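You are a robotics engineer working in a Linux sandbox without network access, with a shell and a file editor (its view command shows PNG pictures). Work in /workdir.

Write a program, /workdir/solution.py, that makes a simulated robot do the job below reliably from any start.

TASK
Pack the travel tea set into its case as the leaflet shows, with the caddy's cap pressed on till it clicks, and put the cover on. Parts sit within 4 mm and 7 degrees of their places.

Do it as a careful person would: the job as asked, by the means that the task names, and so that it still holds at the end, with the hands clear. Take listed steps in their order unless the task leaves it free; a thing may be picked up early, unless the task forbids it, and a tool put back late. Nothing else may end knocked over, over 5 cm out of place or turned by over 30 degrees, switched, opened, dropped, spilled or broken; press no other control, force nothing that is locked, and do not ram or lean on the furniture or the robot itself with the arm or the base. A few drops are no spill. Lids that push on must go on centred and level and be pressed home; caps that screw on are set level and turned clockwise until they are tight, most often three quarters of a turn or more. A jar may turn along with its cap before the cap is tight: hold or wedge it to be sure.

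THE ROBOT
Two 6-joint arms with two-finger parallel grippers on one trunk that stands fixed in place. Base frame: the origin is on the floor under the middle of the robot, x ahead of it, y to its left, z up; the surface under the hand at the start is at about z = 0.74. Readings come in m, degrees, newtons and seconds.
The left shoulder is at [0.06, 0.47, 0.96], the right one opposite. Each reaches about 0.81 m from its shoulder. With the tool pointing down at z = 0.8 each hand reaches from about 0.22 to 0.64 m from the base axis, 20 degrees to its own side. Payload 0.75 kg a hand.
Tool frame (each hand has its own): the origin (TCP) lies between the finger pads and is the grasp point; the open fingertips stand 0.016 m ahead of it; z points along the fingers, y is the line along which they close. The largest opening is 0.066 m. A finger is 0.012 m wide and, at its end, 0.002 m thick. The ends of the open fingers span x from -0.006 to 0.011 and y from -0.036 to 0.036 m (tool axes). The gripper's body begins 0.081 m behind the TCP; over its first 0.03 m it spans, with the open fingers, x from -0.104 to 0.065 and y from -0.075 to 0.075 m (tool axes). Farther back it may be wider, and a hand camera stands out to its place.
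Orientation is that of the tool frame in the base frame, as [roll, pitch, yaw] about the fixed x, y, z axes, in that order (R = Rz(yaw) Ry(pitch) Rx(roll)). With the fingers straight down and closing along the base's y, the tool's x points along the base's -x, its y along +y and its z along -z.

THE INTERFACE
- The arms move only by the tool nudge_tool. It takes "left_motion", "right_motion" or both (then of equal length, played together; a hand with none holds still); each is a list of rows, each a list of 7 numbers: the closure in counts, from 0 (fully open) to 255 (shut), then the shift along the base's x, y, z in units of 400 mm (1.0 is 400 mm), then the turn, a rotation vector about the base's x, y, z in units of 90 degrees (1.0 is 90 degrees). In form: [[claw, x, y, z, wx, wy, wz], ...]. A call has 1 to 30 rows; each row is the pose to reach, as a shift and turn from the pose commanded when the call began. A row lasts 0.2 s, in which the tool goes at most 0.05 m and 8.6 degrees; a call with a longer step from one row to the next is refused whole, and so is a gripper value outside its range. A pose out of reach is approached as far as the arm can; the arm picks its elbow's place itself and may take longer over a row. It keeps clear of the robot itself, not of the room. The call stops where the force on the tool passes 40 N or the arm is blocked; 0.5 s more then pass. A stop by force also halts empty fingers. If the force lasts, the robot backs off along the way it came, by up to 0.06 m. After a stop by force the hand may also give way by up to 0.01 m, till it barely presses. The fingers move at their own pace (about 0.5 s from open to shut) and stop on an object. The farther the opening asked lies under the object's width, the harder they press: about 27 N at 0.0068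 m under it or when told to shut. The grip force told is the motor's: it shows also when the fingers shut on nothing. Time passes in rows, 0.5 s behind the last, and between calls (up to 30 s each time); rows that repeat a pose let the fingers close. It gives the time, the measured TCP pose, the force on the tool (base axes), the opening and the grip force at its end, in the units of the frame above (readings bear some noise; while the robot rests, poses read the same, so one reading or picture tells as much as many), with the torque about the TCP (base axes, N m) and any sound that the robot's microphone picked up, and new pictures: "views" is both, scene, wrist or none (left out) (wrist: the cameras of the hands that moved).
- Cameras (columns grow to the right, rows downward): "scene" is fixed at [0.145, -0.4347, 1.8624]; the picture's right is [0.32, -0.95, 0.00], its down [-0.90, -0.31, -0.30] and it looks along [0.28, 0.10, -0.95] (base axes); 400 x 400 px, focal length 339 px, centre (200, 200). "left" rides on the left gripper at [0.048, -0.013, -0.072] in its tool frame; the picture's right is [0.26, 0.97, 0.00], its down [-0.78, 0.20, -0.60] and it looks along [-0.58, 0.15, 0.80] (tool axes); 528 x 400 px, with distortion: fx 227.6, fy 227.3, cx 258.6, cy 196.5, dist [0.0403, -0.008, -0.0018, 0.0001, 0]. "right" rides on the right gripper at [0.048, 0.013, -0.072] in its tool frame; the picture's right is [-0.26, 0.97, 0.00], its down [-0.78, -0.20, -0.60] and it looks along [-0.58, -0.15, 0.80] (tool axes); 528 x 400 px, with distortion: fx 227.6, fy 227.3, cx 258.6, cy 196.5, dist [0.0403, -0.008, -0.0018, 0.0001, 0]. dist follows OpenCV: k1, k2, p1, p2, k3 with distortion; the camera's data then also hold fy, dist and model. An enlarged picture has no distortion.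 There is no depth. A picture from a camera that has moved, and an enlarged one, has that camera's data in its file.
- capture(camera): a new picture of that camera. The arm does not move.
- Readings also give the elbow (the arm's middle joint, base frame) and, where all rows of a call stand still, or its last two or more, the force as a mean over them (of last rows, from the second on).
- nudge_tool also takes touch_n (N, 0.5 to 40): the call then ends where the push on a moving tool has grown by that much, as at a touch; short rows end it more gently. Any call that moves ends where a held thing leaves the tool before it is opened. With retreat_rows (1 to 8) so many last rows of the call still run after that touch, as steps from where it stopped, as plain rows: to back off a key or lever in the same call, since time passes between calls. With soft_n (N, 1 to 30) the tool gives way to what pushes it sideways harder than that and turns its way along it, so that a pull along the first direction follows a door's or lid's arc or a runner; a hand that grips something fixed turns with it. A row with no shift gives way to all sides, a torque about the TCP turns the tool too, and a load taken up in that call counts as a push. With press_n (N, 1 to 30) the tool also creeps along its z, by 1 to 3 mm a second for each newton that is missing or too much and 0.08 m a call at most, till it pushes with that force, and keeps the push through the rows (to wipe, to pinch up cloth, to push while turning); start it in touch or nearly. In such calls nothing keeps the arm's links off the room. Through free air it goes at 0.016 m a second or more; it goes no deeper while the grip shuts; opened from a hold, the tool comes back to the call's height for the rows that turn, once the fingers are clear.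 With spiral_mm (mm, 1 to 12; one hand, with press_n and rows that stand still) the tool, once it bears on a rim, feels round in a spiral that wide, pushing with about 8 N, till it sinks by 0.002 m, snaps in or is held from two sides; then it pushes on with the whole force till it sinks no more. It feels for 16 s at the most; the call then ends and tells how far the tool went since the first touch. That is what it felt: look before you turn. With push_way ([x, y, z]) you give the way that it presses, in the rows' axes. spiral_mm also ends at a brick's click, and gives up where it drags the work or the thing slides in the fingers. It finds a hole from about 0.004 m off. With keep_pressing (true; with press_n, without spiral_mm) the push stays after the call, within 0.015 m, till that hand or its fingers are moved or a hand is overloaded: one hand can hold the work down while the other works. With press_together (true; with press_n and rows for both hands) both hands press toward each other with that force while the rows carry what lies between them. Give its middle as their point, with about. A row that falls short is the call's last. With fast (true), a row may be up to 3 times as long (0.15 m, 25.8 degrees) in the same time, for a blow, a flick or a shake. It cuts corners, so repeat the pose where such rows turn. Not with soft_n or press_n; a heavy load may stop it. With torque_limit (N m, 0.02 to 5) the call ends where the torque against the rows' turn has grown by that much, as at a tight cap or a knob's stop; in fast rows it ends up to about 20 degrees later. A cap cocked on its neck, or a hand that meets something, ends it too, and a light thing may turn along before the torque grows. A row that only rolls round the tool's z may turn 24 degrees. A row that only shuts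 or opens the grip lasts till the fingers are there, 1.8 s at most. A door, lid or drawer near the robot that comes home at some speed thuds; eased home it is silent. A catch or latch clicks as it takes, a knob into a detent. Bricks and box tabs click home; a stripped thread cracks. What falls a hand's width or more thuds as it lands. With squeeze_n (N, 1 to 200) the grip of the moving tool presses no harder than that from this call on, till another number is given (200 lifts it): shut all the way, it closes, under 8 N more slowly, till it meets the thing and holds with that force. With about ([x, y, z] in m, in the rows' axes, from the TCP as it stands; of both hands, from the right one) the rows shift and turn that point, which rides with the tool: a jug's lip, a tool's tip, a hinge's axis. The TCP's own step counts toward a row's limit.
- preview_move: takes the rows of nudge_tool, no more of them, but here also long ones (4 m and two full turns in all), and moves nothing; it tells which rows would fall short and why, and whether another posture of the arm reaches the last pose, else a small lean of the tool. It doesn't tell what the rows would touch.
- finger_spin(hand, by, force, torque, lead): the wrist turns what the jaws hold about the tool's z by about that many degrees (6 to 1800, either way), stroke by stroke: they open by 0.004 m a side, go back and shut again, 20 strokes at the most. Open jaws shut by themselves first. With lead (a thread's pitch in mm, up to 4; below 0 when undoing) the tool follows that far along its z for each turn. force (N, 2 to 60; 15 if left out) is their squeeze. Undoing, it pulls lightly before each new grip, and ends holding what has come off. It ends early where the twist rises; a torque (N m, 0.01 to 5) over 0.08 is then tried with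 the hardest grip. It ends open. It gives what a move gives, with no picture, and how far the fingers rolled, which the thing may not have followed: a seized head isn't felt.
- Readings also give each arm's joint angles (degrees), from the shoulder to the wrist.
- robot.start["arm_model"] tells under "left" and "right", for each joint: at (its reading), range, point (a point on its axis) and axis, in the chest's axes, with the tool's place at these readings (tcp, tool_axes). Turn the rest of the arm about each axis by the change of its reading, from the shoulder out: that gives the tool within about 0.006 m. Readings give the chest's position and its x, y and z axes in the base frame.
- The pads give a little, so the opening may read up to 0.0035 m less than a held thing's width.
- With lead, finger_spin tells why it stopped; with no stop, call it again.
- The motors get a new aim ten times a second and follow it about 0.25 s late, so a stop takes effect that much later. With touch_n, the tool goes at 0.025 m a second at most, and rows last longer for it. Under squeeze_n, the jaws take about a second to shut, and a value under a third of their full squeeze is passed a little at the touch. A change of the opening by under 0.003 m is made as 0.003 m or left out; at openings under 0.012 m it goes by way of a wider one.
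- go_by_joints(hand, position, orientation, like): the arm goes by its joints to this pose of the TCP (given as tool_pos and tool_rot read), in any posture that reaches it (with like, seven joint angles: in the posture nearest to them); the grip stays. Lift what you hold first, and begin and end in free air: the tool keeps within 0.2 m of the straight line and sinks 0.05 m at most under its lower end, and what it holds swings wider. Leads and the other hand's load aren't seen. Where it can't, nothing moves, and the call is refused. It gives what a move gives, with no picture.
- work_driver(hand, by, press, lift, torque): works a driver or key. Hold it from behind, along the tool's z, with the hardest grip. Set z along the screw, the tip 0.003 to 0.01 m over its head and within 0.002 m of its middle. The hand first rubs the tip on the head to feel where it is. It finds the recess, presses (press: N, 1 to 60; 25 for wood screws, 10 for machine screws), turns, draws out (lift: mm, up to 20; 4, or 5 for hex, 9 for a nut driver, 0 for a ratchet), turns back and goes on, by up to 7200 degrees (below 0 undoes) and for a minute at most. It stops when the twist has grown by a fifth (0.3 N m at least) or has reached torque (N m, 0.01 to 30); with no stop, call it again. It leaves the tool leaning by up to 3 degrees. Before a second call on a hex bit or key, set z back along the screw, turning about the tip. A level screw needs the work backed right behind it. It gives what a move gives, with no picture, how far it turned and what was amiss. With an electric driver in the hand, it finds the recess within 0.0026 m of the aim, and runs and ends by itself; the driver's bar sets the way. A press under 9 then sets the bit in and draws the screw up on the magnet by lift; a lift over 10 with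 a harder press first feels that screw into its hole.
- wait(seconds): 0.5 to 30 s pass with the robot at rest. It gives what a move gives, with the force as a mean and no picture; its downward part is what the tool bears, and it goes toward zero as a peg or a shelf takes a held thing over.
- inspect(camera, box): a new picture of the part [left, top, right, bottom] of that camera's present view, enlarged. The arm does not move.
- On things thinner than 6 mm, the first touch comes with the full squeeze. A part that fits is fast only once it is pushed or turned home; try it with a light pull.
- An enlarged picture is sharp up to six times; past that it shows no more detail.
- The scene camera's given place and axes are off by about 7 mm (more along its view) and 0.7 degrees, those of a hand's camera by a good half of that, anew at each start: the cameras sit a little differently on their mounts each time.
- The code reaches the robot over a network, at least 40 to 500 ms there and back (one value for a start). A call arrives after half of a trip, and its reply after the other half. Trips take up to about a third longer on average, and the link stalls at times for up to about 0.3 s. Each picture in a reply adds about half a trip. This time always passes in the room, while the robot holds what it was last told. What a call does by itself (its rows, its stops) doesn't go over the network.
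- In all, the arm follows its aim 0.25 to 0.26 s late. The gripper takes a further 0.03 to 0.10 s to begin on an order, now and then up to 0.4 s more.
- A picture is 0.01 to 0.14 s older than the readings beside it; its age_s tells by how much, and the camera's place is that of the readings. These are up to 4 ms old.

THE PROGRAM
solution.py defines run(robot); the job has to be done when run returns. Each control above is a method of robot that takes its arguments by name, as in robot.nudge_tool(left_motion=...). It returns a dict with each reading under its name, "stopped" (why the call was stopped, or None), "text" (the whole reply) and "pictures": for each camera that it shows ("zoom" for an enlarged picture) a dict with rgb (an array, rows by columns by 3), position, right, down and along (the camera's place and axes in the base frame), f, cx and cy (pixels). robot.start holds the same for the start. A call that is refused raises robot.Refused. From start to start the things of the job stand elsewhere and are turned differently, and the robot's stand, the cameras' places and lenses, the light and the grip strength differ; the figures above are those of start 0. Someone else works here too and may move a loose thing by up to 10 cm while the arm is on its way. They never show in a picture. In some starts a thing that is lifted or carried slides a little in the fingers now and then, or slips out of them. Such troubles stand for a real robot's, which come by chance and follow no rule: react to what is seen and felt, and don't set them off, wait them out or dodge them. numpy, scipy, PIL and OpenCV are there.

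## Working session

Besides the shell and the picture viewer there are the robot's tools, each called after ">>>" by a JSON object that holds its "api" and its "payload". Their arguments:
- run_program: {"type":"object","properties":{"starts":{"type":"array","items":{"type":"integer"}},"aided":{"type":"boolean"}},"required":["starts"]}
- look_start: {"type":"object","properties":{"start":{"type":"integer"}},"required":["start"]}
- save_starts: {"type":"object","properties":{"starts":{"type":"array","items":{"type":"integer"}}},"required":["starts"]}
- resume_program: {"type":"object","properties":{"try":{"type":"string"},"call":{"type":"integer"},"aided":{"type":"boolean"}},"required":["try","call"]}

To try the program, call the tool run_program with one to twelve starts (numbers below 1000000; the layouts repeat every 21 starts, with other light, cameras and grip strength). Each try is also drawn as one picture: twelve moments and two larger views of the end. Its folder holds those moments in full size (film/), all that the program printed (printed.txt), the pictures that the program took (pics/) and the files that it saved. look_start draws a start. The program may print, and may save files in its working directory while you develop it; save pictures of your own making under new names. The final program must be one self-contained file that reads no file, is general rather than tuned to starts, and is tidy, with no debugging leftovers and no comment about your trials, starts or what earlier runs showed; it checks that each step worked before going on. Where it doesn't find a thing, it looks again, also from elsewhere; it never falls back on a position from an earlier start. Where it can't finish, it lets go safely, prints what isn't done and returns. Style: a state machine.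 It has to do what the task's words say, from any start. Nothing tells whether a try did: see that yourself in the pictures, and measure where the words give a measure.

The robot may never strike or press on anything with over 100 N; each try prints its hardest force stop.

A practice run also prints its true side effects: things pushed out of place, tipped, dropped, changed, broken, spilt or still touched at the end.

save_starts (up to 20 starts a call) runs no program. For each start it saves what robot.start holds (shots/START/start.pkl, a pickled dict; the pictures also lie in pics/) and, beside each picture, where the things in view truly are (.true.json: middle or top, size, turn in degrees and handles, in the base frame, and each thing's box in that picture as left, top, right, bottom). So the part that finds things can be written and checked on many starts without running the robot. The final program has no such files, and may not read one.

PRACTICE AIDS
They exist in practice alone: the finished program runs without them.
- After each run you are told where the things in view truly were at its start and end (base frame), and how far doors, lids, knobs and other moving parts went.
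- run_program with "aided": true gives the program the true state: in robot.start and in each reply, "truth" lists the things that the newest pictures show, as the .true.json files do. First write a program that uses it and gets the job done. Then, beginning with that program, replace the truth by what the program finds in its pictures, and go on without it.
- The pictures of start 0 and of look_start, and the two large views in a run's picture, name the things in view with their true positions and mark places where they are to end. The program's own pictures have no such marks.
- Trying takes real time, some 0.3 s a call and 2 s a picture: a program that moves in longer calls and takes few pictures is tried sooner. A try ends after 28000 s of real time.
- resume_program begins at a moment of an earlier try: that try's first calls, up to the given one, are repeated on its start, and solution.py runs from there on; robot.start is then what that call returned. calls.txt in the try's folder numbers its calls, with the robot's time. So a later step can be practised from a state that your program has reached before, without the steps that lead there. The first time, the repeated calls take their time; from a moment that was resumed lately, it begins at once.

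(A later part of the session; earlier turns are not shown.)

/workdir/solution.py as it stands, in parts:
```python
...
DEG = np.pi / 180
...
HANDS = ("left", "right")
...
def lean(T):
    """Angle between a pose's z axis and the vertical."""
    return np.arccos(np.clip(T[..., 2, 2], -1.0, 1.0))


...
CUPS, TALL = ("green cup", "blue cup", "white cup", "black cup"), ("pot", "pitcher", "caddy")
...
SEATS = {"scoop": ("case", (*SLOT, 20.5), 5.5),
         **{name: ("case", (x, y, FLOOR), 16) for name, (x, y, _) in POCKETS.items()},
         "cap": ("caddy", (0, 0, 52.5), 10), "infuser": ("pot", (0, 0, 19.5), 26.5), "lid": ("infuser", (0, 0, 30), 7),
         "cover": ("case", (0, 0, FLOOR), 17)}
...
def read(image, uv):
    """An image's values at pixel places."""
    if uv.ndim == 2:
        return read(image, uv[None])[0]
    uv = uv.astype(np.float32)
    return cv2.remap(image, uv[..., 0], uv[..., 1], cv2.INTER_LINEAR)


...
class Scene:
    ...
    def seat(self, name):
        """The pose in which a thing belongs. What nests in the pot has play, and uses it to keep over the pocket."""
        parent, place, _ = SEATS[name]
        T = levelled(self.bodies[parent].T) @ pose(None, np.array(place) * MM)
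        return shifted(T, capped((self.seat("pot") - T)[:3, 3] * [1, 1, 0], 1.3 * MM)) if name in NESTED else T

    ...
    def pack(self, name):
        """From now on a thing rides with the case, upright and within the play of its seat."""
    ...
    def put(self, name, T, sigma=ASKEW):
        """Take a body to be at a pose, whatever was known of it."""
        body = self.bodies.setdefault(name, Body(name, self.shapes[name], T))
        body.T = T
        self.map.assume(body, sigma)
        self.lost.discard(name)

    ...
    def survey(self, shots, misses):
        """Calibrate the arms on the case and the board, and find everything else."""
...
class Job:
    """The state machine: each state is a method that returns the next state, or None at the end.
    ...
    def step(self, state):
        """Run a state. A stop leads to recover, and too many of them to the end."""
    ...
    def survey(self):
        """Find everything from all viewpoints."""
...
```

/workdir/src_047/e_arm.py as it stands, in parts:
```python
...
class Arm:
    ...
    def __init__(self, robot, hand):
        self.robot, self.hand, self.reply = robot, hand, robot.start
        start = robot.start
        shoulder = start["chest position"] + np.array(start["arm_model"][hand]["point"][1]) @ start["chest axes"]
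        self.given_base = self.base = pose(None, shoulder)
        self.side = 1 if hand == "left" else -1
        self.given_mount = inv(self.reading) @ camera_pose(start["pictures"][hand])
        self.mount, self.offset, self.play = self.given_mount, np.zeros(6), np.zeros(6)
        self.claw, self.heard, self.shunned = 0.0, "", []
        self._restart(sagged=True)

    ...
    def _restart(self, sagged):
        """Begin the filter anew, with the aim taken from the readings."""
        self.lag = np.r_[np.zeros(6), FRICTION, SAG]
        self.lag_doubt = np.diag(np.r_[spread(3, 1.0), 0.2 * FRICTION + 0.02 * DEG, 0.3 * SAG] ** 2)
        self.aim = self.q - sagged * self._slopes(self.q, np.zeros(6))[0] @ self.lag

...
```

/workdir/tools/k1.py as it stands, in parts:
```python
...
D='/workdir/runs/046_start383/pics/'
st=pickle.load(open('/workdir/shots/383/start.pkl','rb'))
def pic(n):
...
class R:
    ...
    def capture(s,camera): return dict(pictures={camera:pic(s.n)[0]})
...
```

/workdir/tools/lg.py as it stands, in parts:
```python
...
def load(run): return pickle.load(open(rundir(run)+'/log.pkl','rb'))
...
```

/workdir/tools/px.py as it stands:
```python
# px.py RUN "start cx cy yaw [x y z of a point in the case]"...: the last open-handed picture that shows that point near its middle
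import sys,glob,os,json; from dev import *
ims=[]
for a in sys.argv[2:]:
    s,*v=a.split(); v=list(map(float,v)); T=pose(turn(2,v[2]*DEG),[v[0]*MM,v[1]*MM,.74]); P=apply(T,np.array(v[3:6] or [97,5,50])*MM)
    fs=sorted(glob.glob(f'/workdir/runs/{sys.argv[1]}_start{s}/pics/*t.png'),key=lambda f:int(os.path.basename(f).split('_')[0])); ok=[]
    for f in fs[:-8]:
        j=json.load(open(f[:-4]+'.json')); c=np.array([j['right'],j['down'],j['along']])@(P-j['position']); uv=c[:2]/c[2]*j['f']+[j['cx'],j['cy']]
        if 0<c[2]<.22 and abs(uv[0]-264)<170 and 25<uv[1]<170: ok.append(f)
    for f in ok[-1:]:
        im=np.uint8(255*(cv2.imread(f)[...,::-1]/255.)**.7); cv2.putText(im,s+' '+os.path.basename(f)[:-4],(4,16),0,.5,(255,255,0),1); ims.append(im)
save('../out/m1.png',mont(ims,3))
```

>>> {"api": "run_program", "payload": {"starts": [383,393,394,395,396,397,398,399,400,401,402,403]}}

```text
start 383: the program ran to its end; ended at 1202 s after 672 calls; force stops 0; side effects: none; picture: runs/048_start383/film.png
truly, at the start (base frame, m): fitted tea case middle [0.465, -0.171, 0.753], turned 0.0 degrees; clay brewing pot middle [0.669, 0.265, 0.763], turned -90.0 degrees; sharing pitcher middle [0.666, 0.175, 0.77], turned -61.0 degrees; sealed travel caddy middle [0.58, 0.078, 0.779], turned -90.0 degrees; tasting cup middle [0.42, 0.078, 0.765], turned -90.0 degrees; tasting cup middle [0.42, 0.262, 0.765], turned -90.0 degrees; tasting cup middle [0.275, 0.101, 0.76], turned 110.0 degrees; tasting cup middle [0.463, 0.167, 0.765], turned 8.0 degrees; steel infuser middle [0.5, 0.078, 0.766], turned -90.0 degrees; clay pot lid middle [0.5, 0.262, 0.761], turned -90.0 degrees; bamboo tea scoop middle [0.36, 0.175, 0.755], turned 146.0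 degrees; bamboo case cover middle [0.437, -0.543, 0.8], turned -52.0 degrees; travel caddy cap middle [0.569, 0.141, 0.756], turned -93.0 degrees; tea ware board middle [0.46, 0.17, 0.744], turned -90.0 degrees
truly, at the end (base frame, m): fitted tea case middle [0.466, -0.171, 0.753], turned 0.0 degrees; clay brewing pot middle [0.378, -0.125, 0.773], turned -141.0 degrees; sharing pitcher middle [0.472, -0.123, 0.78], turned -83.0 degrees; sealed travel caddy middle [0.558, -0.123, 0.781], turned -158.0 degrees; tasting cup middle [0.364, -0.194, 0.767], turned -74.0 degrees; tasting cup middle [0.433, -0.194, 0.767], turned -132.0 degrees; tasting cup middle [0.5, -0.194, 0.767], turned 64.0 degrees; tasting cup middle [0.568, -0.194, 0.767], turned -63.0 degrees; steel infuser middle [0.378, -0.125, 0.788], turned -105.0 degrees; clay pot lid middle [0.378, -0.126, 0.813], turned -157.0 degrees; bamboo tea scoop middle [0.466, -0.242, 0.768], turned 180.0 degrees; bamboo case cover middle [0.465, -0.171, 0.81], turned 0.0 degrees; travel caddy cap middle [0.558, -0.123, 0.81], turned -151.0 degrees; checked towel middle [0.394, 0.5, 0.762], its own corners [[0.302, 0.599, 0.771], [0.302, 0.393, 0.774], [0.489, 0.406, 0.746], [0.5, 0.617, 0.746]], 36% lying open; bamboo washing basket middle [0.5, 0.5, 0.777], turned -90.0 degrees; red t-shirt middle [0.599, 0.507, 0.783], its own corners (two of the hem, then the upper outer ends) [[0.518, 0.519, 0.747], [0.607, 0.534, 0.746], [0.618, 0.407, 0.746], [0.545, 0.583, 0.747]], the middle of its top edge [0.687, 0.447, 0.747], 16% lying open
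The pot has slid in the fingers.
Held up: stopped in row 11 (right hand): the held thing left the tool; the commanded pose is now the measured one
The caddy has slipped out of the fingers.
Held up: stopped in row 10 (right hand): the held thing left the tool; the commanded pose is now the measured one
The cover has slipped out of the fingers.
The set is packed and covered.

start 393: the program ran to its end; ended at 1109 s after 603 calls; force stops 0; side effects: none; picture: runs/048_start393/film.png
truly, at the start (base frame, m): fitted tea case middle [0.491, -0.148, 0.753], turned -85.0 degrees; clay brewing pot middle [0.677, 0.278, 0.763], turned -23.0 degrees; sharing pitcher middle [0.58, 0.262, 0.778], turned -90.0 degrees; sealed travel caddy middle [0.654, 0.199, 0.771], turned 0.0 degrees; tasting cup middle [0.42, 0.078, 0.765], turned -90.0 degrees; tasting cup middle [0.389, 0.245, 0.765], turned -173.0 degrees; tasting cup middle [0.347, 0.06, 0.765], turned 132.0 degrees; tasting cup middle [0.465, 0.175, 0.765], turned 50.0 degrees; steel infuser middle [0.5, 0.078, 0.766], turned -90.0 degrees; clay pot lid middle [0.5, 0.262, 0.761], turned -90.0 degrees; bamboo tea scoop middle [0.308, 0.245, 0.755], turned 108.0 degrees; bamboo case cover middle [0.498, -0.524, 0.8], turned -95.0 degrees; travel caddy cap middle [0.574, 0.141, 0.756], turned -177.0 degrees; tea ware board middle [0.46, 0.17, 0.744], turned -90.0 degrees
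truly, at the end (base frame, m): fitted tea case middle [0.491, -0.148, 0.753], turned -85.0 degrees; clay brewing pot middle [0.53, -0.054, 0.773], turned -87.0 degrees; sharing pitcher middle [0.539, -0.148, 0.78], turned -121.0 degrees; sealed travel caddy middle [0.547, -0.235, 0.781], turned -44.0 degrees; tasting cup middle [0.458, -0.048, 0.767], turned -89.0 degrees; tasting cup middle [0.465, -0.115, 0.767], turned 149.0 degrees; tasting cup middle [0.47, -0.183, 0.767], turned 114.0 degrees; steel infuser middle [0.53, -0.055, 0.788], turned -109.0 degrees; clay pot lid middle [0.53, -0.055, 0.813], turned -159.0 degrees; bamboo case cover middle [0.491, -0.148, 0.81], turned 95.0 degrees; travel caddy cap middle [0.547, -0.235, 0.81], turned 99.0 degrees; checked towel middle [0.394, 0.5, 0.762], its own corners [[0.302, 0.599, 0.771], [0.302, 0.393, 0.774], [0.489, 0.406, 0.746], [0.5, 0.617, 0.746]], 36% lying open; bamboo washing basket middle [0.5, 0.5, 0.777], turned -90.0 degrees
The set is packed and covered.

start 394: the program ran to its end; ended at 1209 s after 559 calls; force stops 0; side effects: none; picture: runs/048_start394/film.png
truly, at the start (base frame, m): fitted tea case middle [0.479, -0.276, 0.753], turned -99.0 degrees; clay brewing pot middle [0.659, 0.071, 0.763], turned -121.0 degrees; sharing pitcher middle [0.609, 0.176, 0.778], turned 135.0 degrees; sealed travel caddy middle [0.58, -0.022, 0.779], turned -90.0 degrees; tasting cup middle [0.409, -0.05, 0.765], turned -49.0 degrees; tasting cup middle [0.42, 0.162, 0.765], turned -90.0 degrees; tasting cup middle [0.322, -0.066, 0.765], turned -151.0 degrees; tasting cup middle [0.393, 0.089, 0.765], turned -130.0 degrees; steel infuser middle [0.5, -0.022, 0.766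], turned -90.0 degrees; clay pot lid middle [0.5, 0.162, 0.761], turned -90.0 degrees; bamboo tea scoop middle [0.282, 0.071, 0.749], turned 83.0 degrees; bamboo case cover middle [0.514, -0.625, 0.8], turned -165.0 degrees; travel caddy cap middle [0.5, 0.07, 0.756], turned -90.0 degrees; tea ware board middle [0.46, 0.07, 0.744], turned -90.0 degrees; travel tea set leaflet middle [0.738, -0.258, 0.873], turned -90.0 degrees
truly, at the end (base frame, m): fitted tea case middle [0.479, -0.276, 0.753], turned -99.0 degrees; clay brewing pot middle [0.541, -0.196, 0.773], turned 123.0 degrees; sharing pitcher middle [0.526, -0.289, 0.78], turned 81.0 degrees; sealed travel caddy middle [0.512, -0.374, 0.781], turned -41.0 degrees; tasting cup middle [0.473, -0.172, 0.767], turned -70.0 degrees; tasting cup middle [0.462, -0.239, 0.767], turned -145.0 degrees; steel infuser middle [0.54, -0.197, 0.788], turned -117.0 degrees; clay pot lid middle [0.54, -0.196, 0.813], turned -147.0 degrees; bamboo case cover middle [0.479, -0.277, 0.81], turned -99.0 degrees; travel caddy cap middle [0.512, -0.374, 0.81], turned -167.0 degrees; checked towel middle [0.394, 0.4, 0.762], its own corners [[0.302, 0.499, 0.771], [0.302, 0.293, 0.774], [0.489, 0.306, 0.746], [0.5, 0.517, 0.746]], 36% lying open
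The scoop has slid in the fingers.
The set is packed and covered.

start 395: the program ran to its end; ended at 1214 s after 634 calls; force stops 0; side effects: none; picture: runs/048_start395/film.png
truly, at the start (base frame, m): fitted tea case middle [0.518, -0.242, 0.753], turned -97.0 degrees; clay brewing pot middle [0.551, 0.294, 0.771], turned -180.0 degrees; sharing pitcher middle [0.641, 0.295, 0.774], turned 148.0 degrees; sealed travel caddy middle [0.678, 0.165, 0.771], turned -124.0 degrees; tasting cup middle [0.327, 0.131, 0.765], turned 159.0 degrees; tasting cup middle [0.393, 0.247, 0.765], turned -98.0 degrees; tasting cup middle [0.349, 0.009, 0.757], turned 10.0 degrees; tasting cup middle [0.569, 0.163, 0.765], turned 46.0 degrees; steel infuser middle [0.5, 0.078, 0.766], turned -90.0 degrees; clay pot lid middle [0.476, 0.251, 0.761], turned -171.0 degrees; bamboo tea scoop middle [0.317, 0.236, 0.755], turned -78.0 degrees; bamboo case cover middle [0.491, -0.533, 0.8], turned -7.0 degrees; travel caddy cap middle [0.447, 0.158, 0.756], turned 171.0 degrees; tea ware board middle [0.46, 0.17, 0.744], turned -90.0 degrees; checked towel middle [0.394, 0.5, 0.762], its own corners [[0.302, 0.599, 0.771], [0.302, 0.393, 0.774], [0.489, 0.406, 0.746], [0.5, 0.617, 0.746]], 36% lying open; bamboo washing basket middle [0.5, 0.5, 0.777], turned -90.0 degrees
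truly, at the end (base frame, m): fitted tea case middle [0.518, -0.242, 0.753], turned -97.0 degrees; sharing pitcher middle [0.565, -0.252, 0.78], turned 37.0 degrees; sealed travel caddy middle [0.554, -0.339, 0.781], turned -141.0 degrees; tasting cup middle [0.508, -0.137, 0.767], turned 117.0 degrees; tasting cup middle [0.499, -0.205, 0.767], turned -140.0 degrees; tasting cup middle [0.491, -0.273, 0.767], turned -24.0 degrees; tasting cup middle [0.481, -0.34, 0.767], turned -13.0 degrees; clay pot lid middle [0.577, -0.16, 0.813], turned 120.0 degrees; bamboo tea scoop middle [0.449, -0.233, 0.768], turned 83.0 degrees; bamboo case cover middle [0.518, -0.243, 0.81], turned 83.0 degrees; travel caddy cap middle [0.554, -0.339, 0.81], turned 71.0 degrees; checked towel middle [0.394, 0.5, 0.762], its own corners [[0.302, 0.599, 0.771], [0.302, 0.393, 0.774], [0.489, 0.406, 0.746], [0.5, 0.617, 0.746]], 36% lying open; bamboo washing basket middle [0.5, 0.5, 0.777], turned -90.0 degrees; red t-shirt middle [0.599, 0.508, 0.783], its own corners (two of the hem, then the upper outer ends) [[0.518, 0.519, 0.747], [0.607, 0.534, 0.746], [0.618, 0.407, 0.746], [0.545, 0.583, 0.747]], the middle of its top edge [0.687, 0.447, 0.747], 16% lying open
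The set is packed and covered.

start 396: the program ran to its end; ended at 1244 s after 720 calls; force stops 0; side effects: none; picture: runs/048_start396/film.png
truly, at the start (base frame, m): fitted tea case middle [0.49, -0.145, 0.753], turned -90.0 degrees; clay brewing pot middle [0.58, 0.17, 0.771], turned -90.0 degrees; sharing pitcher middle [0.635, 0.265, 0.775], turned -158.0 degrees; sealed travel caddy middle [0.672, 0.162, 0.771], turned 58.0 degrees; tasting cup middle [0.324, -0.004, 0.757], turned 51.0 degrees; tasting cup middle [0.42, 0.262, 0.765], turned -90.0 degrees; tasting cup middle [0.387, 0.076, 0.765], turned 16.0 degrees; tasting cup middle [0.397, 0.174, 0.765], turned 107.0 degrees; steel infuser middle [0.492, 0.092, 0.766], turned 120.0 degrees; clay pot lid middle [0.497, 0.245, 0.761], turned 28.0 degrees; bamboo tea scoop middle [0.303, 0.199, 0.755], turned 42.0 degrees; bamboo case cover middle [0.456, -0.489, 0.8], turned -47.0 degrees; travel caddy cap middle [0.5, 0.17, 0.756], turned -90.0 degrees; tea ware board middle [0.46, 0.17, 0.744], turned -90.0 degrees; checked towel middle [0.394, 0.5, 0.762], its own corners [[0.302, 0.599, 0.771], [0.302, 0.393, 0.774], [0.489, 0.406, 0.746], [0.5, 0.617, 0.746]], 36% lying open; bamboo washing basket middle [0.5, 0.5, 0.777], turned -90.0 degrees
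truly, at the end (base frame, m): fitted tea case middle [0.49, -0.145, 0.753], turned -90.0 degrees; clay brewing pot middle [0.538, -0.056, 0.773], turned -31.0 degrees; sharing pitcher middle [0.538, -0.149, 0.78], turned 119.0 degrees; sealed travel caddy middle [0.538, -0.236, 0.781], turned -12.0 degrees; tasting cup middle [0.466, -0.042, 0.767], turned 37.0 degrees; tasting cup middle [0.467, -0.11, 0.767], turned -130.0 degrees; tasting cup middle [0.466, -0.178, 0.767], turned -7.0 degrees; tasting cup middle [0.465, -0.247, 0.767], turned 53.0 degrees; steel infuser middle [0.54, -0.055, 0.788], turned 87.0 degrees; clay pot lid middle [0.54, -0.055, 0.813], turned -42.0 degrees; bamboo tea scoop middle [0.418, -0.144, 0.768], turned -90.0 degrees; bamboo case cover middle [0.491, -0.144, 0.81], turned -90.0 degrees; travel caddy cap middle [0.538, -0.236, 0.81], turned -135.0 degrees; checked towel middle [0.394, 0.5, 0.762], its own corners [[0.302, 0.599, 0.771], [0.302, 0.393, 0.774], [0.489, 0.406, 0.746], [0.5, 0.617, 0.746]], 36% lying open; bamboo washing basket middle [0.5, 0.5, 0.777], turned -90.0 degrees
The lid has slid in the fingers.
Held up: stopped in row 5 (right hand): the held thing left the tool; the commanded pose is now the measured one
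The cover has slipped out of the fingers.
The cover has slid in the fingers.
The set is packed and covered.

start 397: the program ran to its end; ended at 1090 s after 613 calls; force stops 0; side effects: none; picture: runs/048_start397/film.png
truly, at the start (base frame, m): fitted tea case middle [0.473, -0.21, 0.753], turned -85.0 degrees; clay brewing pot middle [0.67, 0.235, 0.763], turned 29.0 degrees; sharing pitcher middle [0.583, 0.3, 0.778], turned 4.0 degrees; sealed travel caddy middle [0.675, 0.13, 0.771], turned 142.0 degrees; tasting cup middle [0.386, 0.091, 0.765], turned -125.0 degrees; tasting cup middle [0.42, 0.262, 0.765], turned -90.0 degrees; tasting cup middle [0.328, 0.01, 0.757], turned 70.0 degrees; tasting cup middle [0.427, 0.181, 0.765], turned 57.0 degrees; steel infuser middle [0.5, 0.078, 0.766], turned -90.0 degrees; clay pot lid middle [0.5, 0.262, 0.761], turned -90.0 degrees; bamboo tea scoop middle [0.289, 0.191, 0.752], turned -103.0 degrees; bamboo case cover middle [0.527, -0.551, 0.8], turned 16.0 degrees; travel caddy cap middle [0.506, 0.152, 0.756], turned 131.0 degrees; tea ware board middle [0.46, 0.17, 0.744], turned -90.0 degrees; checked towel middle [0.394, 0.5, 0.762], its own corners [[0.302, 0.599, 0.771], [0.302, 0.393, 0.774], [0.489, 0.406, 0.746], [0.5, 0.617, 0.746]], 36% lying open; bamboo washing basket middle [0.5, 0.5, 0.777], turned -90.0 degrees
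truly, at the end (base frame, m): fitted tea case middle [0.473, -0.21, 0.753], turned -85.0 degrees; clay brewing pot middle [0.513, -0.117, 0.773], turned -24.0 degrees; sharing pitcher middle [0.522, -0.209, 0.78], turned -24.0 degrees; sealed travel caddy middle [0.529, -0.297, 0.781], turned 129.0 degrees; tasting cup middle [0.439, -0.111, 0.767], turned -142.0 degrees; tasting cup middle [0.447, -0.177, 0.767], turned -130.0 degrees; tasting cup middle [0.453, -0.245, 0.767], turned 33.0 degrees; tasting cup middle [0.46, -0.313, 0.767], turned 10.0 degrees; steel infuser middle [0.511, -0.117, 0.788], turned -121.0 degrees; clay pot lid middle [0.51, -0.118, 0.813], turned -119.0 degrees; bamboo tea scoop middle [0.403, -0.217, 0.768], turned 95.0 degrees; bamboo case cover middle [0.474, -0.209, 0.81], turned 95.0 degrees; travel caddy cap middle [0.529, -0.297, 0.81], turned 84.0 degrees; checked towel middle [0.394, 0.5, 0.762], its own corners [[0.302, 0.599, 0.771], [0.302, 0.393, 0.774], [0.489, 0.406, 0.746], [0.5, 0.617, 0.746]], 36% lying open; bamboo washing basket middle [0.5, 0.5, 0.777], turned -90.0 degrees
The set is packed and covered.

start 398: the program ran to its end; ended at 1179 s after 633 calls; force stops 0; side effects: none; picture: runs/048_start398/film.png
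truly, at the start (base frame, m): fitted tea case middle [0.499, -0.145, 0.753], turned -91.0 degrees; clay brewing pot middle [0.576, 0.074, 0.771], turned -100.0 degrees; sharing pitcher middle [0.591, 0.279, 0.778], turned -20.0 degrees; sealed travel caddy middle [0.677, 0.197, 0.771], turned -111.0 degrees; tasting cup middle [0.42, 0.078, 0.765], turned -90.0 degrees; tasting cup middle [0.42, 0.262, 0.765], turned -90.0 degrees; tasting cup middle [0.298, 0.015, 0.761], turned -68.0 degrees; tasting cup middle [0.42, 0.17, 0.765], turned -90.0 degrees; steel infuser middle [0.579, 0.191, 0.766], turned -144.0 degrees; clay pot lid middle [0.5, 0.262, 0.761], turned -90.0 degrees; bamboo tea scoop middle [0.317, 0.202, 0.755], turned 38.0 degrees; bamboo case cover middle [0.483, -0.548, 0.8], turned -139.0 degrees; travel caddy cap middle [0.5, 0.17, 0.756], turned -90.0 degrees; tea ware board middle [0.46, 0.17, 0.744], turned -90.0 degrees; checked towel middle [0.394, 0.5, 0.762], its own corners [[0.302, 0.599, 0.771], [0.302, 0.393, 0.774], [0.489, 0.406, 0.746], [0.5, 0.617, 0.746]], 36% lying open; travel tea set leaflet middle [0.738, -0.143, 0.873], turned -90.0 degrees
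truly, at the end (base frame, m): fitted tea case middle [0.499, -0.145, 0.753], turned -91.0 degrees; clay brewing pot middle [0.548, -0.058, 0.773], turned -127.0 degrees; sharing pitcher middle [0.547, -0.149, 0.78], turned -56.0 degrees; sealed travel caddy middle [0.545, -0.237, 0.781], turned 108.0 degrees; tasting cup middle [0.478, -0.042, 0.767], turned -107.0 degrees; tasting cup middle [0.475, -0.111, 0.767], turned -148.0 degrees; tasting cup middle [0.473, -0.178, 0.767], turned 179.0 degrees; tasting cup middle [0.474, -0.246, 0.767], turned -128.0 degrees; clay pot lid middle [0.548, -0.057, 0.813], turned -151.0 degrees; bamboo tea scoop middle [0.428, -0.143, 0.768], turned -91.0 degrees; bamboo case cover middle [0.5, -0.145, 0.81], turned -91.0 degrees; travel caddy cap middle [0.545, -0.237, 0.81], turned 169.0 degrees; checked towel middle [0.394, 0.5, 0.762], its own corners [[0.302, 0.599, 0.771], [0.302, 0.393, 0.774], [0.489, 0.406, 0.746], [0.5, 0.617, 0.746]], 36% lying open; bamboo washing basket middle [0.5, 0.5, 0.777], turned -90.0 degrees
The white cup has slid in the fingers.
The pitcher has slid in the fingers.
The caddy has slid in the fingers.
The set is packed and covered.

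start 399: the program ran to its end; ended at 795 s after 464 calls; force stops 0; side effects: none; picture: runs/048_start399/film.png
truly, at the start (base frame, m): fitted tea case middle [0.482, -0.362, 0.753], turned -105.0 degrees; clay brewing pot middle [0.676, 0.064, 0.763], turned 24.0 degrees; sharing pitcher middle [0.581, 0.1, 0.778], turned -126.0 degrees; sealed travel caddy middle [0.598, -0.131, 0.779], turned 46.0 degrees; tasting cup middle [0.433, -0.103, 0.765], turned 92.0 degrees; tasting cup middle [0.42, 0.062, 0.765], turned -90.0 degrees; tasting cup middle [0.313, -0.139, 0.765], turned -67.0 degrees; tasting cup middle [0.42, -0.03, 0.765], turned -90.0 degrees; steel infuser middle [0.5, -0.122, 0.766], turned -90.0 degrees; clay pot lid middle [0.5, 0.062, 0.761], turned -90.0 degrees; bamboo tea scoop middle [0.323, 0.012, 0.755], turned -25.0 degrees; bamboo case cover middle [0.473, -0.697, 0.8], turned 178.0 degrees; travel caddy cap middle [0.497, -0.012, 0.756], turned -4.0 degrees; travel tea set leaflet middle [0.767, -0.347, 0.873], turned -89.0 degrees; tea ware board middle [0.46, -0.03, 0.744], turned -90.0 degrees; checked towel middle [0.394, 0.3, 0.762], its own corners [[0.302, 0.399, 0.771], [0.302, 0.193, 0.774], [0.489, 0.206, 0.746], [0.5, 0.417, 0.746]], 36% lying open
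truly, at the end (base frame, m): fitted tea case middle [0.482, -0.362, 0.753], turned -105.0 degrees; clay brewing pot middle [0.549, -0.289, 0.773], turned 26.0 degrees; steel infuser middle [0.549, -0.289, 0.788], turned -113.0 degrees; bamboo case cover middle [0.483, -0.363, 0.81], turned -105.0 degrees; travel caddy cap middle [0.504, -0.463, 0.81], turned -73.0 degrees
The pot has slid in the fingers.
The set is packed and covered.

start 400: the program ran to its end; ended at 1089 s after 589 calls; force stops 0; side effects: none; picture: runs/048_start400/film.png
truly, at the start (base frame, m): fitted tea case middle [0.495, -0.158, 0.753], turned -91.0 degrees; clay brewing pot middle [0.678, 0.139, 0.763], turned 75.0 degrees; sharing pitcher middle [0.58, 0.262, 0.778], turned -90.0 degrees; sealed travel caddy middle [0.675, 0.254, 0.771], turned 175.0 degrees; tasting cup middle [0.348, 0.188, 0.765], turned 116.0 degrees; tasting cup middle [0.42, 0.262, 0.765], turned -90.0 degrees; tasting cup middle [0.343, 0.006, 0.76], turned -150.0 degrees; tasting cup middle [0.499, 0.198, 0.765], turned -89.0 degrees; steel infuser middle [0.5, 0.078, 0.766], turned -90.0 degrees; clay pot lid middle [0.5, 0.262, 0.761], turned -90.0 degrees; bamboo tea scoop middle [0.314, 0.113, 0.755], turned 13.0 degrees; bamboo case cover middle [0.44, -0.528, 0.8], turned -120.0 degrees; travel caddy cap middle [0.564, 0.177, 0.756], turned 79.0 degrees; tea ware board middle [0.46, 0.17, 0.744], turned -90.0 degrees; checked towel middle [0.394, 0.5, 0.762], its own corners [[0.302, 0.599, 0.771], [0.302, 0.393, 0.774], [0.489, 0.406, 0.746], [0.5, 0.617, 0.746]], 36% lying open
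truly, at the end (base frame, m): fitted tea case middle [0.495, -0.158, 0.753], turned -91.0 degrees; clay brewing pot middle [0.544, -0.071, 0.773], turned 38.0 degrees; sharing pitcher middle [0.542, -0.162, 0.78], turned -158.0 degrees; sealed travel caddy middle [0.541, -0.249, 0.781], turned 124.0 degrees; tasting cup middle [0.474, -0.056, 0.767], turned 156.0 degrees; tasting cup middle [0.471, -0.122, 0.767], turned -139.0 degrees; tasting cup middle [0.471, -0.192, 0.767], turned 85.0 degrees; tasting cup middle [0.47, -0.258, 0.767], turned -160.0 degrees; clay pot lid middle [0.545, -0.069, 0.813], turned -147.0 degrees; bamboo tea scoop middle [0.424, -0.156, 0.768], turned 89.0 degrees; bamboo case cover middle [0.494, -0.158, 0.81], turned -91.0 degrees; travel caddy cap middle [0.541, -0.249, 0.81], turned -26.0 degrees; checked towel middle [0.394, 0.5, 0.762], its own corners [[0.302, 0.599, 0.771], [0.302, 0.393, 0.774], [0.489, 0.406, 0.746], [0.5, 0.617, 0.746]], 36% lying open; bamboo washing basket middle [0.5, 0.5, 0.777], turned -90.0 degrees
The set is packed and covered.

start 401: the program ran to its end; ended at 814 s after 464 calls; force stops 0; side effects: none; picture: runs/048_start401/film.png
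truly, at the start (base frame, m): fitted tea case middle [0.48, -0.354, 0.753], turned -86.0 degrees; clay brewing pot middle [0.58, -0.03, 0.771], turned -90.0 degrees; sharing pitcher middle [0.652, -0.014, 0.77], turned -96.0 degrees; sealed travel caddy middle [0.58, -0.122, 0.779], turned -90.0 degrees; tasting cup middle [0.292, -0.198, 0.757], turned -115.0 degrees; tasting cup middle [0.404, 0.052, 0.765], turned 140.0 degrees; tasting cup middle [0.34, -0.122, 0.765], turned -90.0 degrees; tasting cup middle [0.42, -0.03, 0.765], turned -90.0 degrees; steel infuser middle [0.585, 0.069, 0.766], turned -144.0 degrees; clay pot lid middle [0.5, 0.062, 0.761], turned -90.0 degrees; bamboo tea scoop middle [0.34, 0.02, 0.755], turned -90.0 degrees; bamboo case cover middle [0.451, -0.704, 0.8], turned -54.0 degrees; travel caddy cap middle [0.5, -0.03, 0.756], turned -90.0 degrees; checked towel middle [0.394, 0.3, 0.762], its own corners [[0.302, 0.399, 0.771], [0.302, 0.193, 0.774], [0.489, 0.206, 0.746], [0.5, 0.417, 0.746]], 36% lying open; bamboo washing basket middle [0.5, 0.3, 0.777], turned -90.0 degrees; tea ware board middle [0.46, -0.03, 0.744], turned -90.0 degrees
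truly, at the end (base frame, m): fitted tea case middle [0.481, -0.354, 0.753], turned -86.0 degrees; clay brewing pot middle [0.522, -0.262, 0.773], turned -130.0 degrees; sharing pitcher middle [0.529, -0.355, 0.78], turned 145.0 degrees; sealed travel caddy middle [0.534, -0.443, 0.781], turned -126.0 degrees; tasting cup middle [0.45, -0.254, 0.767], turned -141.0 degrees; tasting cup middle [0.455, -0.321, 0.767], turned 127.0 degrees; tasting cup middle [0.458, -0.389, 0.767], turned -136.0 degrees; tasting cup middle [0.464, -0.457, 0.767], turned -97.0 degrees; steel infuser middle [0.522, -0.263, 0.788], turned -171.0 degrees; clay pot lid middle [0.522, -0.262, 0.813], turned -139.0 degrees; bamboo tea scoop middle [0.41, -0.358, 0.768], turned -86.0 degrees; bamboo case cover middle [0.481, -0.353, 0.81], turned 94.0 degrees; travel caddy cap middle [0.534, -0.443, 0.81], turned -126.0 degrees
The pot has slid in the fingers.
The set is packed and covered.

start 402: the program ran to its end; ended at 1184 s after 623 calls; force stops 0; side effects: none; picture: runs/048_start402/film.png
truly, at the start (base frame, m): fitted tea case middle [0.567, -0.213, 0.753], turned -89.0 degrees; clay brewing pot middle [0.64, 0.062, 0.771], turned -141.0 degrees; sharing pitcher middle [0.63, 0.212, 0.778], turned -90.0 degrees; sealed travel caddy middle [0.724, 0.216, 0.771], turned -85.0 degrees; tasting cup middle [0.47, 0.028, 0.765], turned -90.0 degrees; tasting cup middle [0.47, 0.212, 0.765], turned -90.0 degrees; tasting cup middle [0.388, -0.034, 0.761], turned -163.0 degrees; tasting cup middle [0.48, 0.11, 0.765], turned -72.0 degrees; steel infuser middle [0.55, 0.028, 0.766], turned -90.0 degrees; clay pot lid middle [0.55, 0.212, 0.761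], turned -90.0 degrees; bamboo tea scoop middle [0.412, 0.133, 0.755], turned -91.0 degrees; bamboo case cover middle [0.492, -0.561, 0.8], turned 129.0 degrees; travel caddy cap middle [0.55, 0.12, 0.756], turned -90.0 degrees; tea ware board middle [0.51, 0.12, 0.744], turned -90.0 degrees; checked towel middle [0.444, 0.45, 0.762], its own corners [[0.352, 0.549, 0.771], [0.352, 0.343, 0.774], [0.539, 0.356, 0.746], [0.55, 0.567, 0.746]], 36% lying open
truly, at the end (base frame, m): fitted tea case middle [0.567, -0.213, 0.753], turned -89.0 degrees; clay brewing pot middle [0.613, -0.123, 0.773], turned 126.0 degrees; sharing pitcher middle [0.614, -0.219, 0.78], turned -135.0 degrees; sealed travel caddy middle [0.616, -0.304, 0.781], turned -161.0 degrees; tasting cup middle [0.541, -0.112, 0.767], turned -110.0 degrees; tasting cup middle [0.543, -0.18, 0.767], turned -125.0 degrees; tasting cup middle [0.543, -0.248, 0.767], turned 93.0 degrees; steel infuser middle [0.613, -0.124, 0.788], turned -97.0 degrees; clay pot lid middle [0.614, -0.123, 0.813], turned -146.0 degrees; bamboo tea scoop middle [0.497, -0.215, 0.768], turned 91.0 degrees; bamboo case cover middle [0.567, -0.213, 0.81], turned -89.0 degrees; travel caddy cap middle [0.616, -0.304, 0.81], turned -142.0 degrees; checked towel middle [0.444, 0.45, 0.762], its own corners [[0.352, 0.549, 0.771], [0.352, 0.343, 0.774], [0.539, 0.356, 0.746], [0.55, 0.567, 0.746]], 36% lying open
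The black cup has slid in the fingers.
The pitcher has slid in the fingers.
The pot has slid in the fingers.
The pot has slid in the fingers.
The set is packed and covered.

start 403: the program ran to its end; ended at 1456 s after 775 calls; force stops 0; side effects: none; picture: runs/048_start403/film.png
truly, at the start (base frame, m): fitted tea case middle [0.508, -0.169, 0.753], turned -88.0 degrees; clay brewing pot middle [0.595, 0.181, 0.771], turned 164.0 degrees; sharing pitcher middle [0.58, 0.262, 0.778], turned -90.0 degrees; sealed travel caddy middle [0.676, 0.256, 0.771], turned -121.0 degrees; tasting cup middle [0.413, 0.091, 0.765], turned 30.0 degrees; tasting cup middle [0.42, 0.262, 0.765], turned -90.0 degrees; tasting cup middle [0.304, 0.042, 0.765], turned -174.0 degrees; tasting cup middle [0.42, 0.17, 0.765], turned -90.0 degrees; steel infuser middle [0.583, 0.083, 0.766], turned -166.0 degrees; clay pot lid middle [0.5, 0.262, 0.761], turned -90.0 degrees; bamboo tea scoop middle [0.347, 0.194, 0.755], turned -97.0 degrees; bamboo case cover middle [0.451, -0.509, 0.8], turned 42.0 degrees; travel caddy cap middle [0.5, 0.17, 0.756], turned -90.0 degrees; tea ware board middle [0.46, 0.17, 0.744], turned -90.0 degrees; checked towel middle [0.394, 0.5, 0.762], its own corners [[0.302, 0.599, 0.771], [0.302, 0.393, 0.774], [0.489, 0.406, 0.746], [0.5, 0.617, 0.746]], 36% lying open; bamboo washing basket middle [0.5, 0.5, 0.777], turned -90.0 degrees
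truly, at the end (base frame, m): fitted tea case middle [0.508, -0.169, 0.753], turned -88.0 degrees; clay brewing pot middle [0.552, -0.078, 0.773], turned 156.0 degrees; sharing pitcher middle [0.556, -0.172, 0.78], turned -142.0 degrees; sealed travel caddy middle [0.559, -0.259, 0.781], turned 169.0 degrees; tasting cup middle [0.483, -0.136, 0.767], turned -116.0 degrees; tasting cup middle [0.486, -0.204, 0.767], turned 142.0 degrees; tasting cup middle [0.488, -0.271, 0.767], turned -125.0 degrees; steel infuser middle [0.552, -0.077, 0.788], turned 157.0 degrees; clay pot lid middle [0.553, -0.078, 0.813], turned -173.0 degrees; bamboo tea scoop middle [0.439, -0.172, 0.768], turned -88.0 degrees; bamboo case cover middle [0.508, -0.169, 0.81], turned 92.0 degrees; travel caddy cap middle [0.559, -0.259, 0.81], turned 173.0 degrees; checked towel middle [0.394, 0.5, 0.762], its own corners [[0.302, 0.599, 0.771], [0.302, 0.393, 0.774], [0.489, 0.406, 0.746], [0.5, 0.617, 0.746]], 36% lying open; bamboo washing basket middle [0.5, 0.5, 0.777], turned -90.0 degrees
The lid has slid in the fingers.
The lid has slid in the fingers.
The set is packed and covered.
```

```bash
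cd /workdir/tools; export OMP_NUM_THREADS=1; cat fe.py; cat <<'EOF' | python fe.py
383 466 -171 0|pot 378 -125|pitcher 472 -123|caddy 558 -123|cup 364 -194|cup 433 -194|cup 500 -194|cup 568 -194|inf 378 -125|lid 378 -126|scoop 466 -242|cover 465 -171|cap 558 -123
EOF
```

```text
# end errors from pasted truth: start cx cy yaw | name x y ...
import sys,numpy as np
from dev import *
for line in sys.stdin:
    if not line.strip(): continue
    h,*ps=[p.split() for p in line.split('|')]; C=inv(pose(turn(2,float(h[3])*DEG),[float(h[1]),float(h[2]),0])); o=h[0]; seen=set()
    for n,x,y in ps:
        p=apply(C,np.array([float(x),float(y),0]))[:2]
        if n=='cup': n=min(CUPS,key=lambda m:norm(p-SEATS[m][1][:2]))
        n=next(m for m in SEATS if m.startswith(n)); seen.add(n)
        r={'cap':'caddy','infuser':'pot','lid':'pot'}.get(n,n); o+=' %s %.1f'%(n[:3],norm(p-SEATS[r][1][:2]))
    print(o,'| not listed:',[n for n in SEATS if n not in seen])
383 pot 1.0 pit 1.4 cad 1.0 gre 0.8 blu 1.3 whi 0.8 bla 0.8 inf 1.0 lid 2.0 sco 0.5 cov 1.0 cap 1.0 | not listed: []
```

```bash
cd /workdir/tools; export OMP_NUM_THREADS=1; cat <<'EOF' | python fe.py
393 491 -148 -85|pot 530 -54|pitcher 539 -148|caddy 547 -235|cup 458 -48|cup 465 -115|cup 470 -183|inf 530 -55|lid 530 -55|cover 491 -148|cap 547 -235
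394 479 -276 -99|pot 541 -196|pitcher 526 -289|caddy 512 -374|cup 473 -172|cup 462 -239|inf 540 -197|lid 540 -196|cover 479 -277|cap 512 -374
395 518 -242 -97|pitcher 565 -252|caddy 554 -339|cup 508 -137|cup 499 -205|cup 491 -273|cup 481 -340|lid 577 -160|scoop 449 -233|cover 518 -243|cap 554 -339
396 490 -145 -90|pot 538 -56|pitcher 538 -149|caddy 538 -236|cup 466 -42|cup 467 -110|cup 466 -178|cup 465 -247|inf 540 -55|lid 540 -55|scoop 418 -144|cover 491 -144|cap 538 -236
397 473 -210 -85|pot 513 -117|pitcher 522 -209|caddy 529 -297|cup 439 -111|cup 447 -177|cup 453 -245|cup 460 -313|inf 511 -117|lid 510 -118|scoop 403 -217|cover 474 -209|cap 529 -297
398 499 -145 -91|pot 548 -58|pitcher 547 -149|caddy 545 -237|cup 478 -42|cup 475 -111|cup 473 -178|cup 474 -246|lid 548 -57|scoop 428 -143|cover 500 -145|cap 545 -237
399 482 -362 -105|pot 549 -289|inf 549 -289|cover 483 -363|cap 504 -463
400 495 -158 -91|pot 544 -71|pitcher 542 -162|caddy 541 -249|cup 474 -56|cup 471 -122|cup 471 -192|cup 470 -258|lid 545 -69|scoop 424 -156|cover 494 -158|cap 541 -249
401 481 -354 -86|pot 522 -262|pitcher 529 -355|caddy 534 -443|cup 450 -254|cup 455 -321|cup 458 -389|cup 464 -457|inf 522 -263|lid 522 -262|scoop 410 -358|cover 481 -353|cap 534 -443
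402 567 -213 -89|pot 613 -123|pitcher 614 -219|caddy 616 -304|cup 541 -112|cup 543 -180|cup 543 -248|inf 613 -124|lid 614 -123|scoop 497 -215|cover 567 -213|cap 616 -304
403 508 -169 -88|pot 552 -78|pitcher 556 -172|caddy 559 -259|cup 483 -136|cup 486 -204|cup 488 -271|inf 552 -77|lid 553 -78|scoop 439 -172|cover 508 -169|cap 559 -259
EOF
python px.py 048 "393 491 -148 -85 60 -50 25" "394 479 -276 -99 60 -50 25" "399 482 -362 -105 40 -30 25" "402 567 -213 -89 102 -25 30" "403 508 -169 -88 -102 -25 30" "395 518 -242 -97 -88 47 70" "398 499 -145 -91 -88 47 70" "400 495 -158 -91 -88 47 70" "399 482 -362 -105 -88 47 70"
```

```text
393 pot 2.2 pit 1.2 cad 1.3 gre 0.6 blu 1.4 whi 1.0 inf 1.2 lid 1.2 cov 0.0 cap 1.3 | not listed: ['scoop', 'black cup']
394 pot 1.9 pit 1.5 cad 1.0 gre 1.6 blu 1.2 inf 1.0 lid 0.9 cov 1.0 cap 1.0 | not listed: ['scoop', 'white cup', 'black cup']
395 pit 1.2 cad 0.6 gre 1.5 blu 0.6 whi 0.8 bla 1.0 lid 1.7 sco 2.0 cov 1.0 cap 0.6 | not listed: ['pot', 'infuser']
396 pot 1.4 pit 1.4 cad 1.4 gre 1.0 blu 1.3 whi 1.0 bla 1.2 inf 3.6 lid 3.6 sco 1.1 cov 1.4 cap 1.4 | not listed: []
397 pot 1.5 pit 2.6 cad 1.3 gre 1.5 blu 1.4 whi 1.2 bla 1.9 inf 1.7 lid 2.2 sco 1.4 cov 1.4 cap 1.3 | not listed: []
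398 pot 0.5 pit 2.1 cad 1.0 gre 1.2 blu 0.9 whi 1.7 bla 0.8 lid 1.0 sco 0.9 cov 1.0 cap 1.0 | not listed: ['infuser']
399 pot 1.2 inf 1.2 cov 1.4 cap 0.4 | not listed: ['scoop', 'green cup', 'blue cup', 'white cup', 'black cup', 'pitcher', 'caddy', 'lid']
400 pot 0.5 pit 1.8 cad 1.9 gre 1.1 blu 1.8 whi 0.6 bla 1.7 lid 2.4 sco 0.9 cov 1.0 cap 1.9 | not listed: ['infuser']
401 pot 1.0 pit 1.0 cad 0.6 gre 0.2 blu 0.8 whi 1.7 bla 0.6 inf 0.3 lid 1.0 sco 1.0 cov 1.0 cap 0.6 | not listed: []
402 pot 1.3 pit 1.8 cad 0.4 gre 0.7 blu 0.7 whi 1.0 inf 0.6 lid 2.0 sco 1.7 cov 0.0 cap 0.4 | not listed: ['black cup']
403 pot 1.4 pit 0.9 cad 0.9 blu 0.2 whi 0.6 bla 0.8 inf 2.4 lid 1.8 sco 2.5 cov 0.0 cap 0.9 | not listed: ['green cup']
```

View /workdir/out/m1.png

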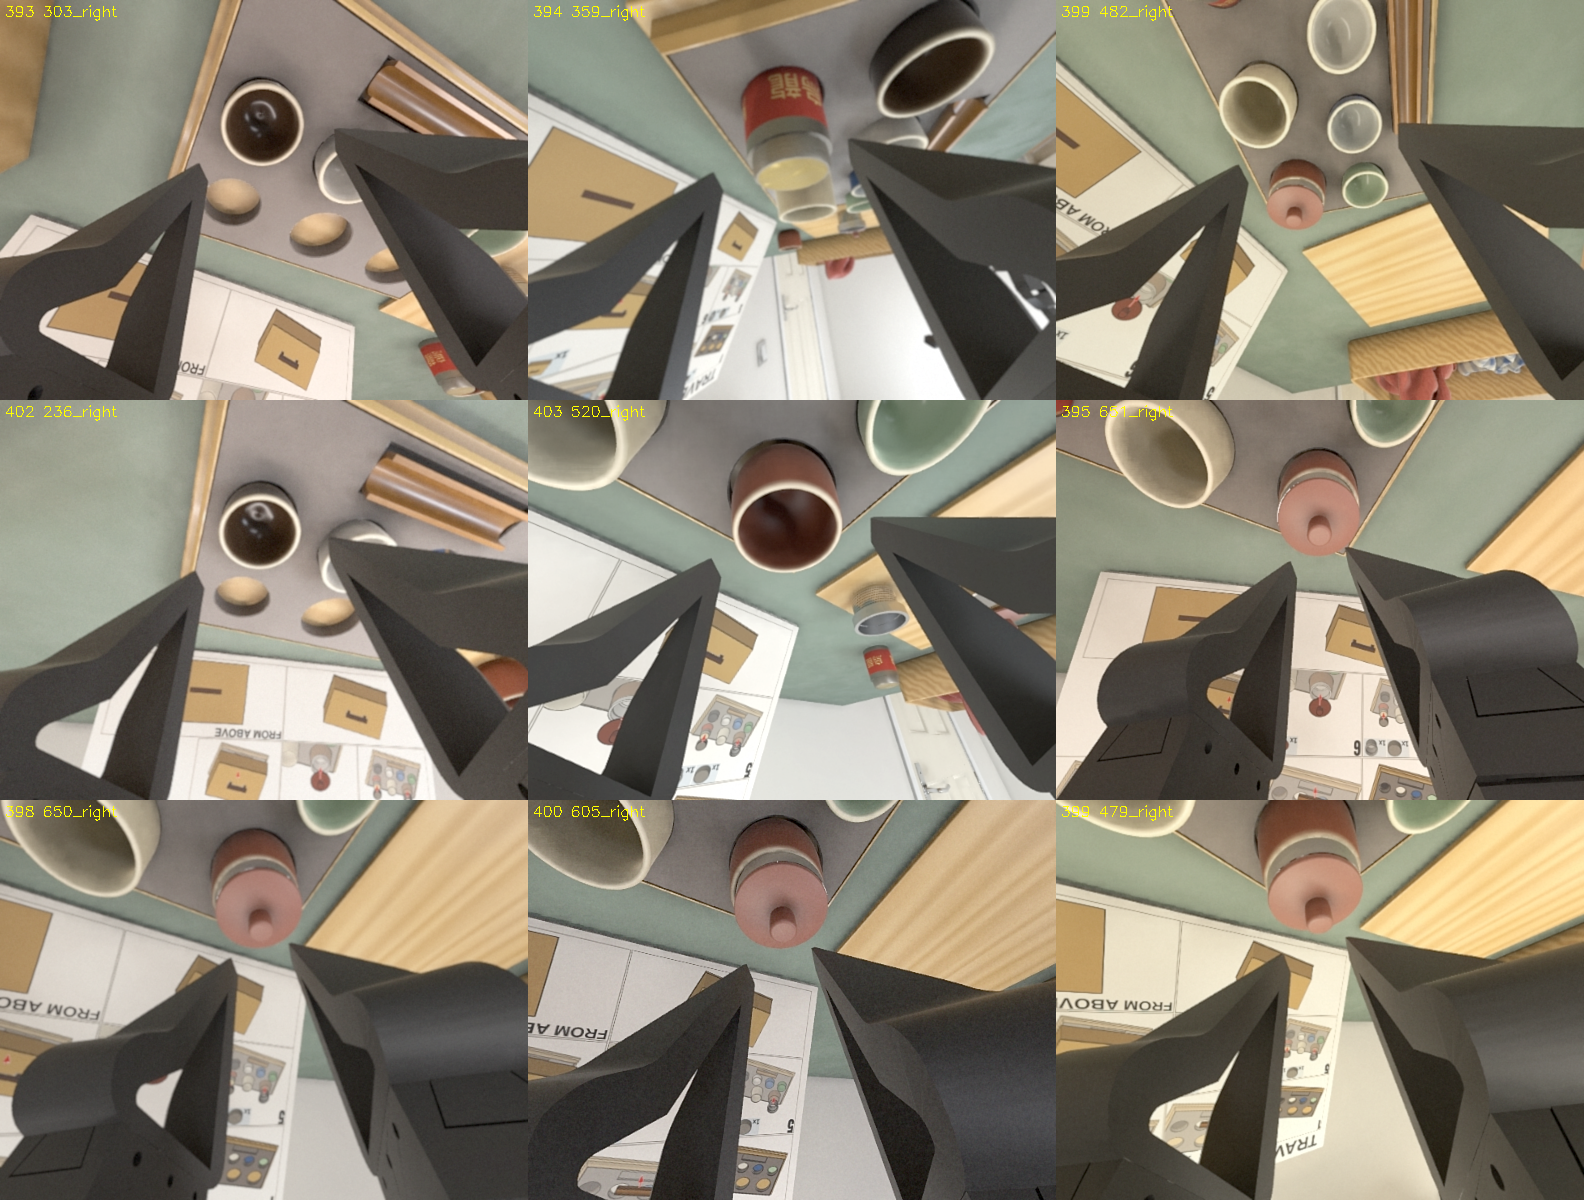

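```bash
cd /workdir/tools; export OMP_NUM_THREADS=1; python px.py 048 "399 482 -362 -105 102 -25 30"; grep -n "def _restart" -A14 ../src/e_arm.py; cd ..; python - <<'EOF'
import pickle,numpy as np
st=pickle.load(open('shots/383/start.pkl','rb'))
def plain(x):
    if isinstance(x,dict): return {k:plain(v) for k,v in x.items()}
    return np.asarray(x).tolist()
emb={k:plain(st[k]) for k in ('arm_model','chest position','chest axes')}
s=open('sol_047.py').read()+'''

EMB = %r
class Proxy:
    def __init__(s, robot):
        s.robot, s.Refused = robot, robot.Refused
        s.start = {**EMB, **robot.start, "pictures": {h: robot.capture(camera=h)["pictures"][h] for h in HANDS}}
    def __getattr__(s, name): return getattr(s.robot, name)
def run(robot):
    job = Job(Proxy(robot)); job.arms[0]._restart(sagged=False)
    state = job.survey(); S = job.scene
    for n in ("scoop", *CUPS, *TALL):
        S.put(n, S.seat(n)); S.pack(n); job.done.append(n)
    print({n: (np.round(b.middle, 3).tolist(), round(lean(b.T) / DEG)) for n, b in S.bodies.items() if n not in job.done}, S.lost)
    for _ in range(140):
        if not state: break
        if state.__name__ in ("approach", "search", "retry", "make_room", "withdraw", "accept"):
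            print(state.__name__, job.name, job.leg and (job.leg.arm.hand, round(lean(job.leg.origin) / DEG), "seat" if job.leg.goal is None else round(lean(job.leg.goal) / DEG)))
        state = job.step(state)
    print("left:", [n for n in SEATS if n not in job.done], "unclicked", job.unclicked)
'''%emb
compile(s,'x','exec'); open('solution.py','w').write(s)
EOF
sed -n 443,449p runs/046_start383/calls.txt
```

```text
68:    def _restart(self, sagged):
69-        """Begin the filter anew, with the aim taken from the readings."""
70-        self.lag = np.r_[np.zeros(6), FRICTION, SAG]
71-        self.lag_doubt = np.diag(np.r_[spread(3, 1.0), 0.2 * FRICTION + 0.02 * DEG, 0.3 * SAG] ** 2)
72-        self.aim = self.q - sagged * self._slopes(self.q, np.zeros(6))[0] @ self.lag
73-
74-    def _slopes(self, q, way):
75-        """How the joints' lag depends on the filter's state, and on a change of the tool's pose."""
76-        T, axes, points = chain(self.given_base, np.maximum(q, JOINT_LOW - JOINT_SLACK))
77-        by_pose = inv(twists(axes, points, T))
78-        lever = np.cross(axes, T[:3, 3] - 0.12 * T[:3, 2] - points)[:, 2]
79-        sag = -lever[:, None] * np.eye(4)[[3, 0, 1, 2, 2, 3], :3]
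80-        return np.c_[by_pose[:, :3] @ T[:3, :3].T, by_pose[:, 3:], -np.diag(way), sag], by_pose
81-
82-    def _send(self, aims):
443 795.0 s capture
444 798.0 s nudge_tool
445 800.3 s nudge_tool
446 801.3 s nudge_tool
447 802.6 s nudge_tool
448 805.4 s nudge_tool
449 805.5 s capture
```

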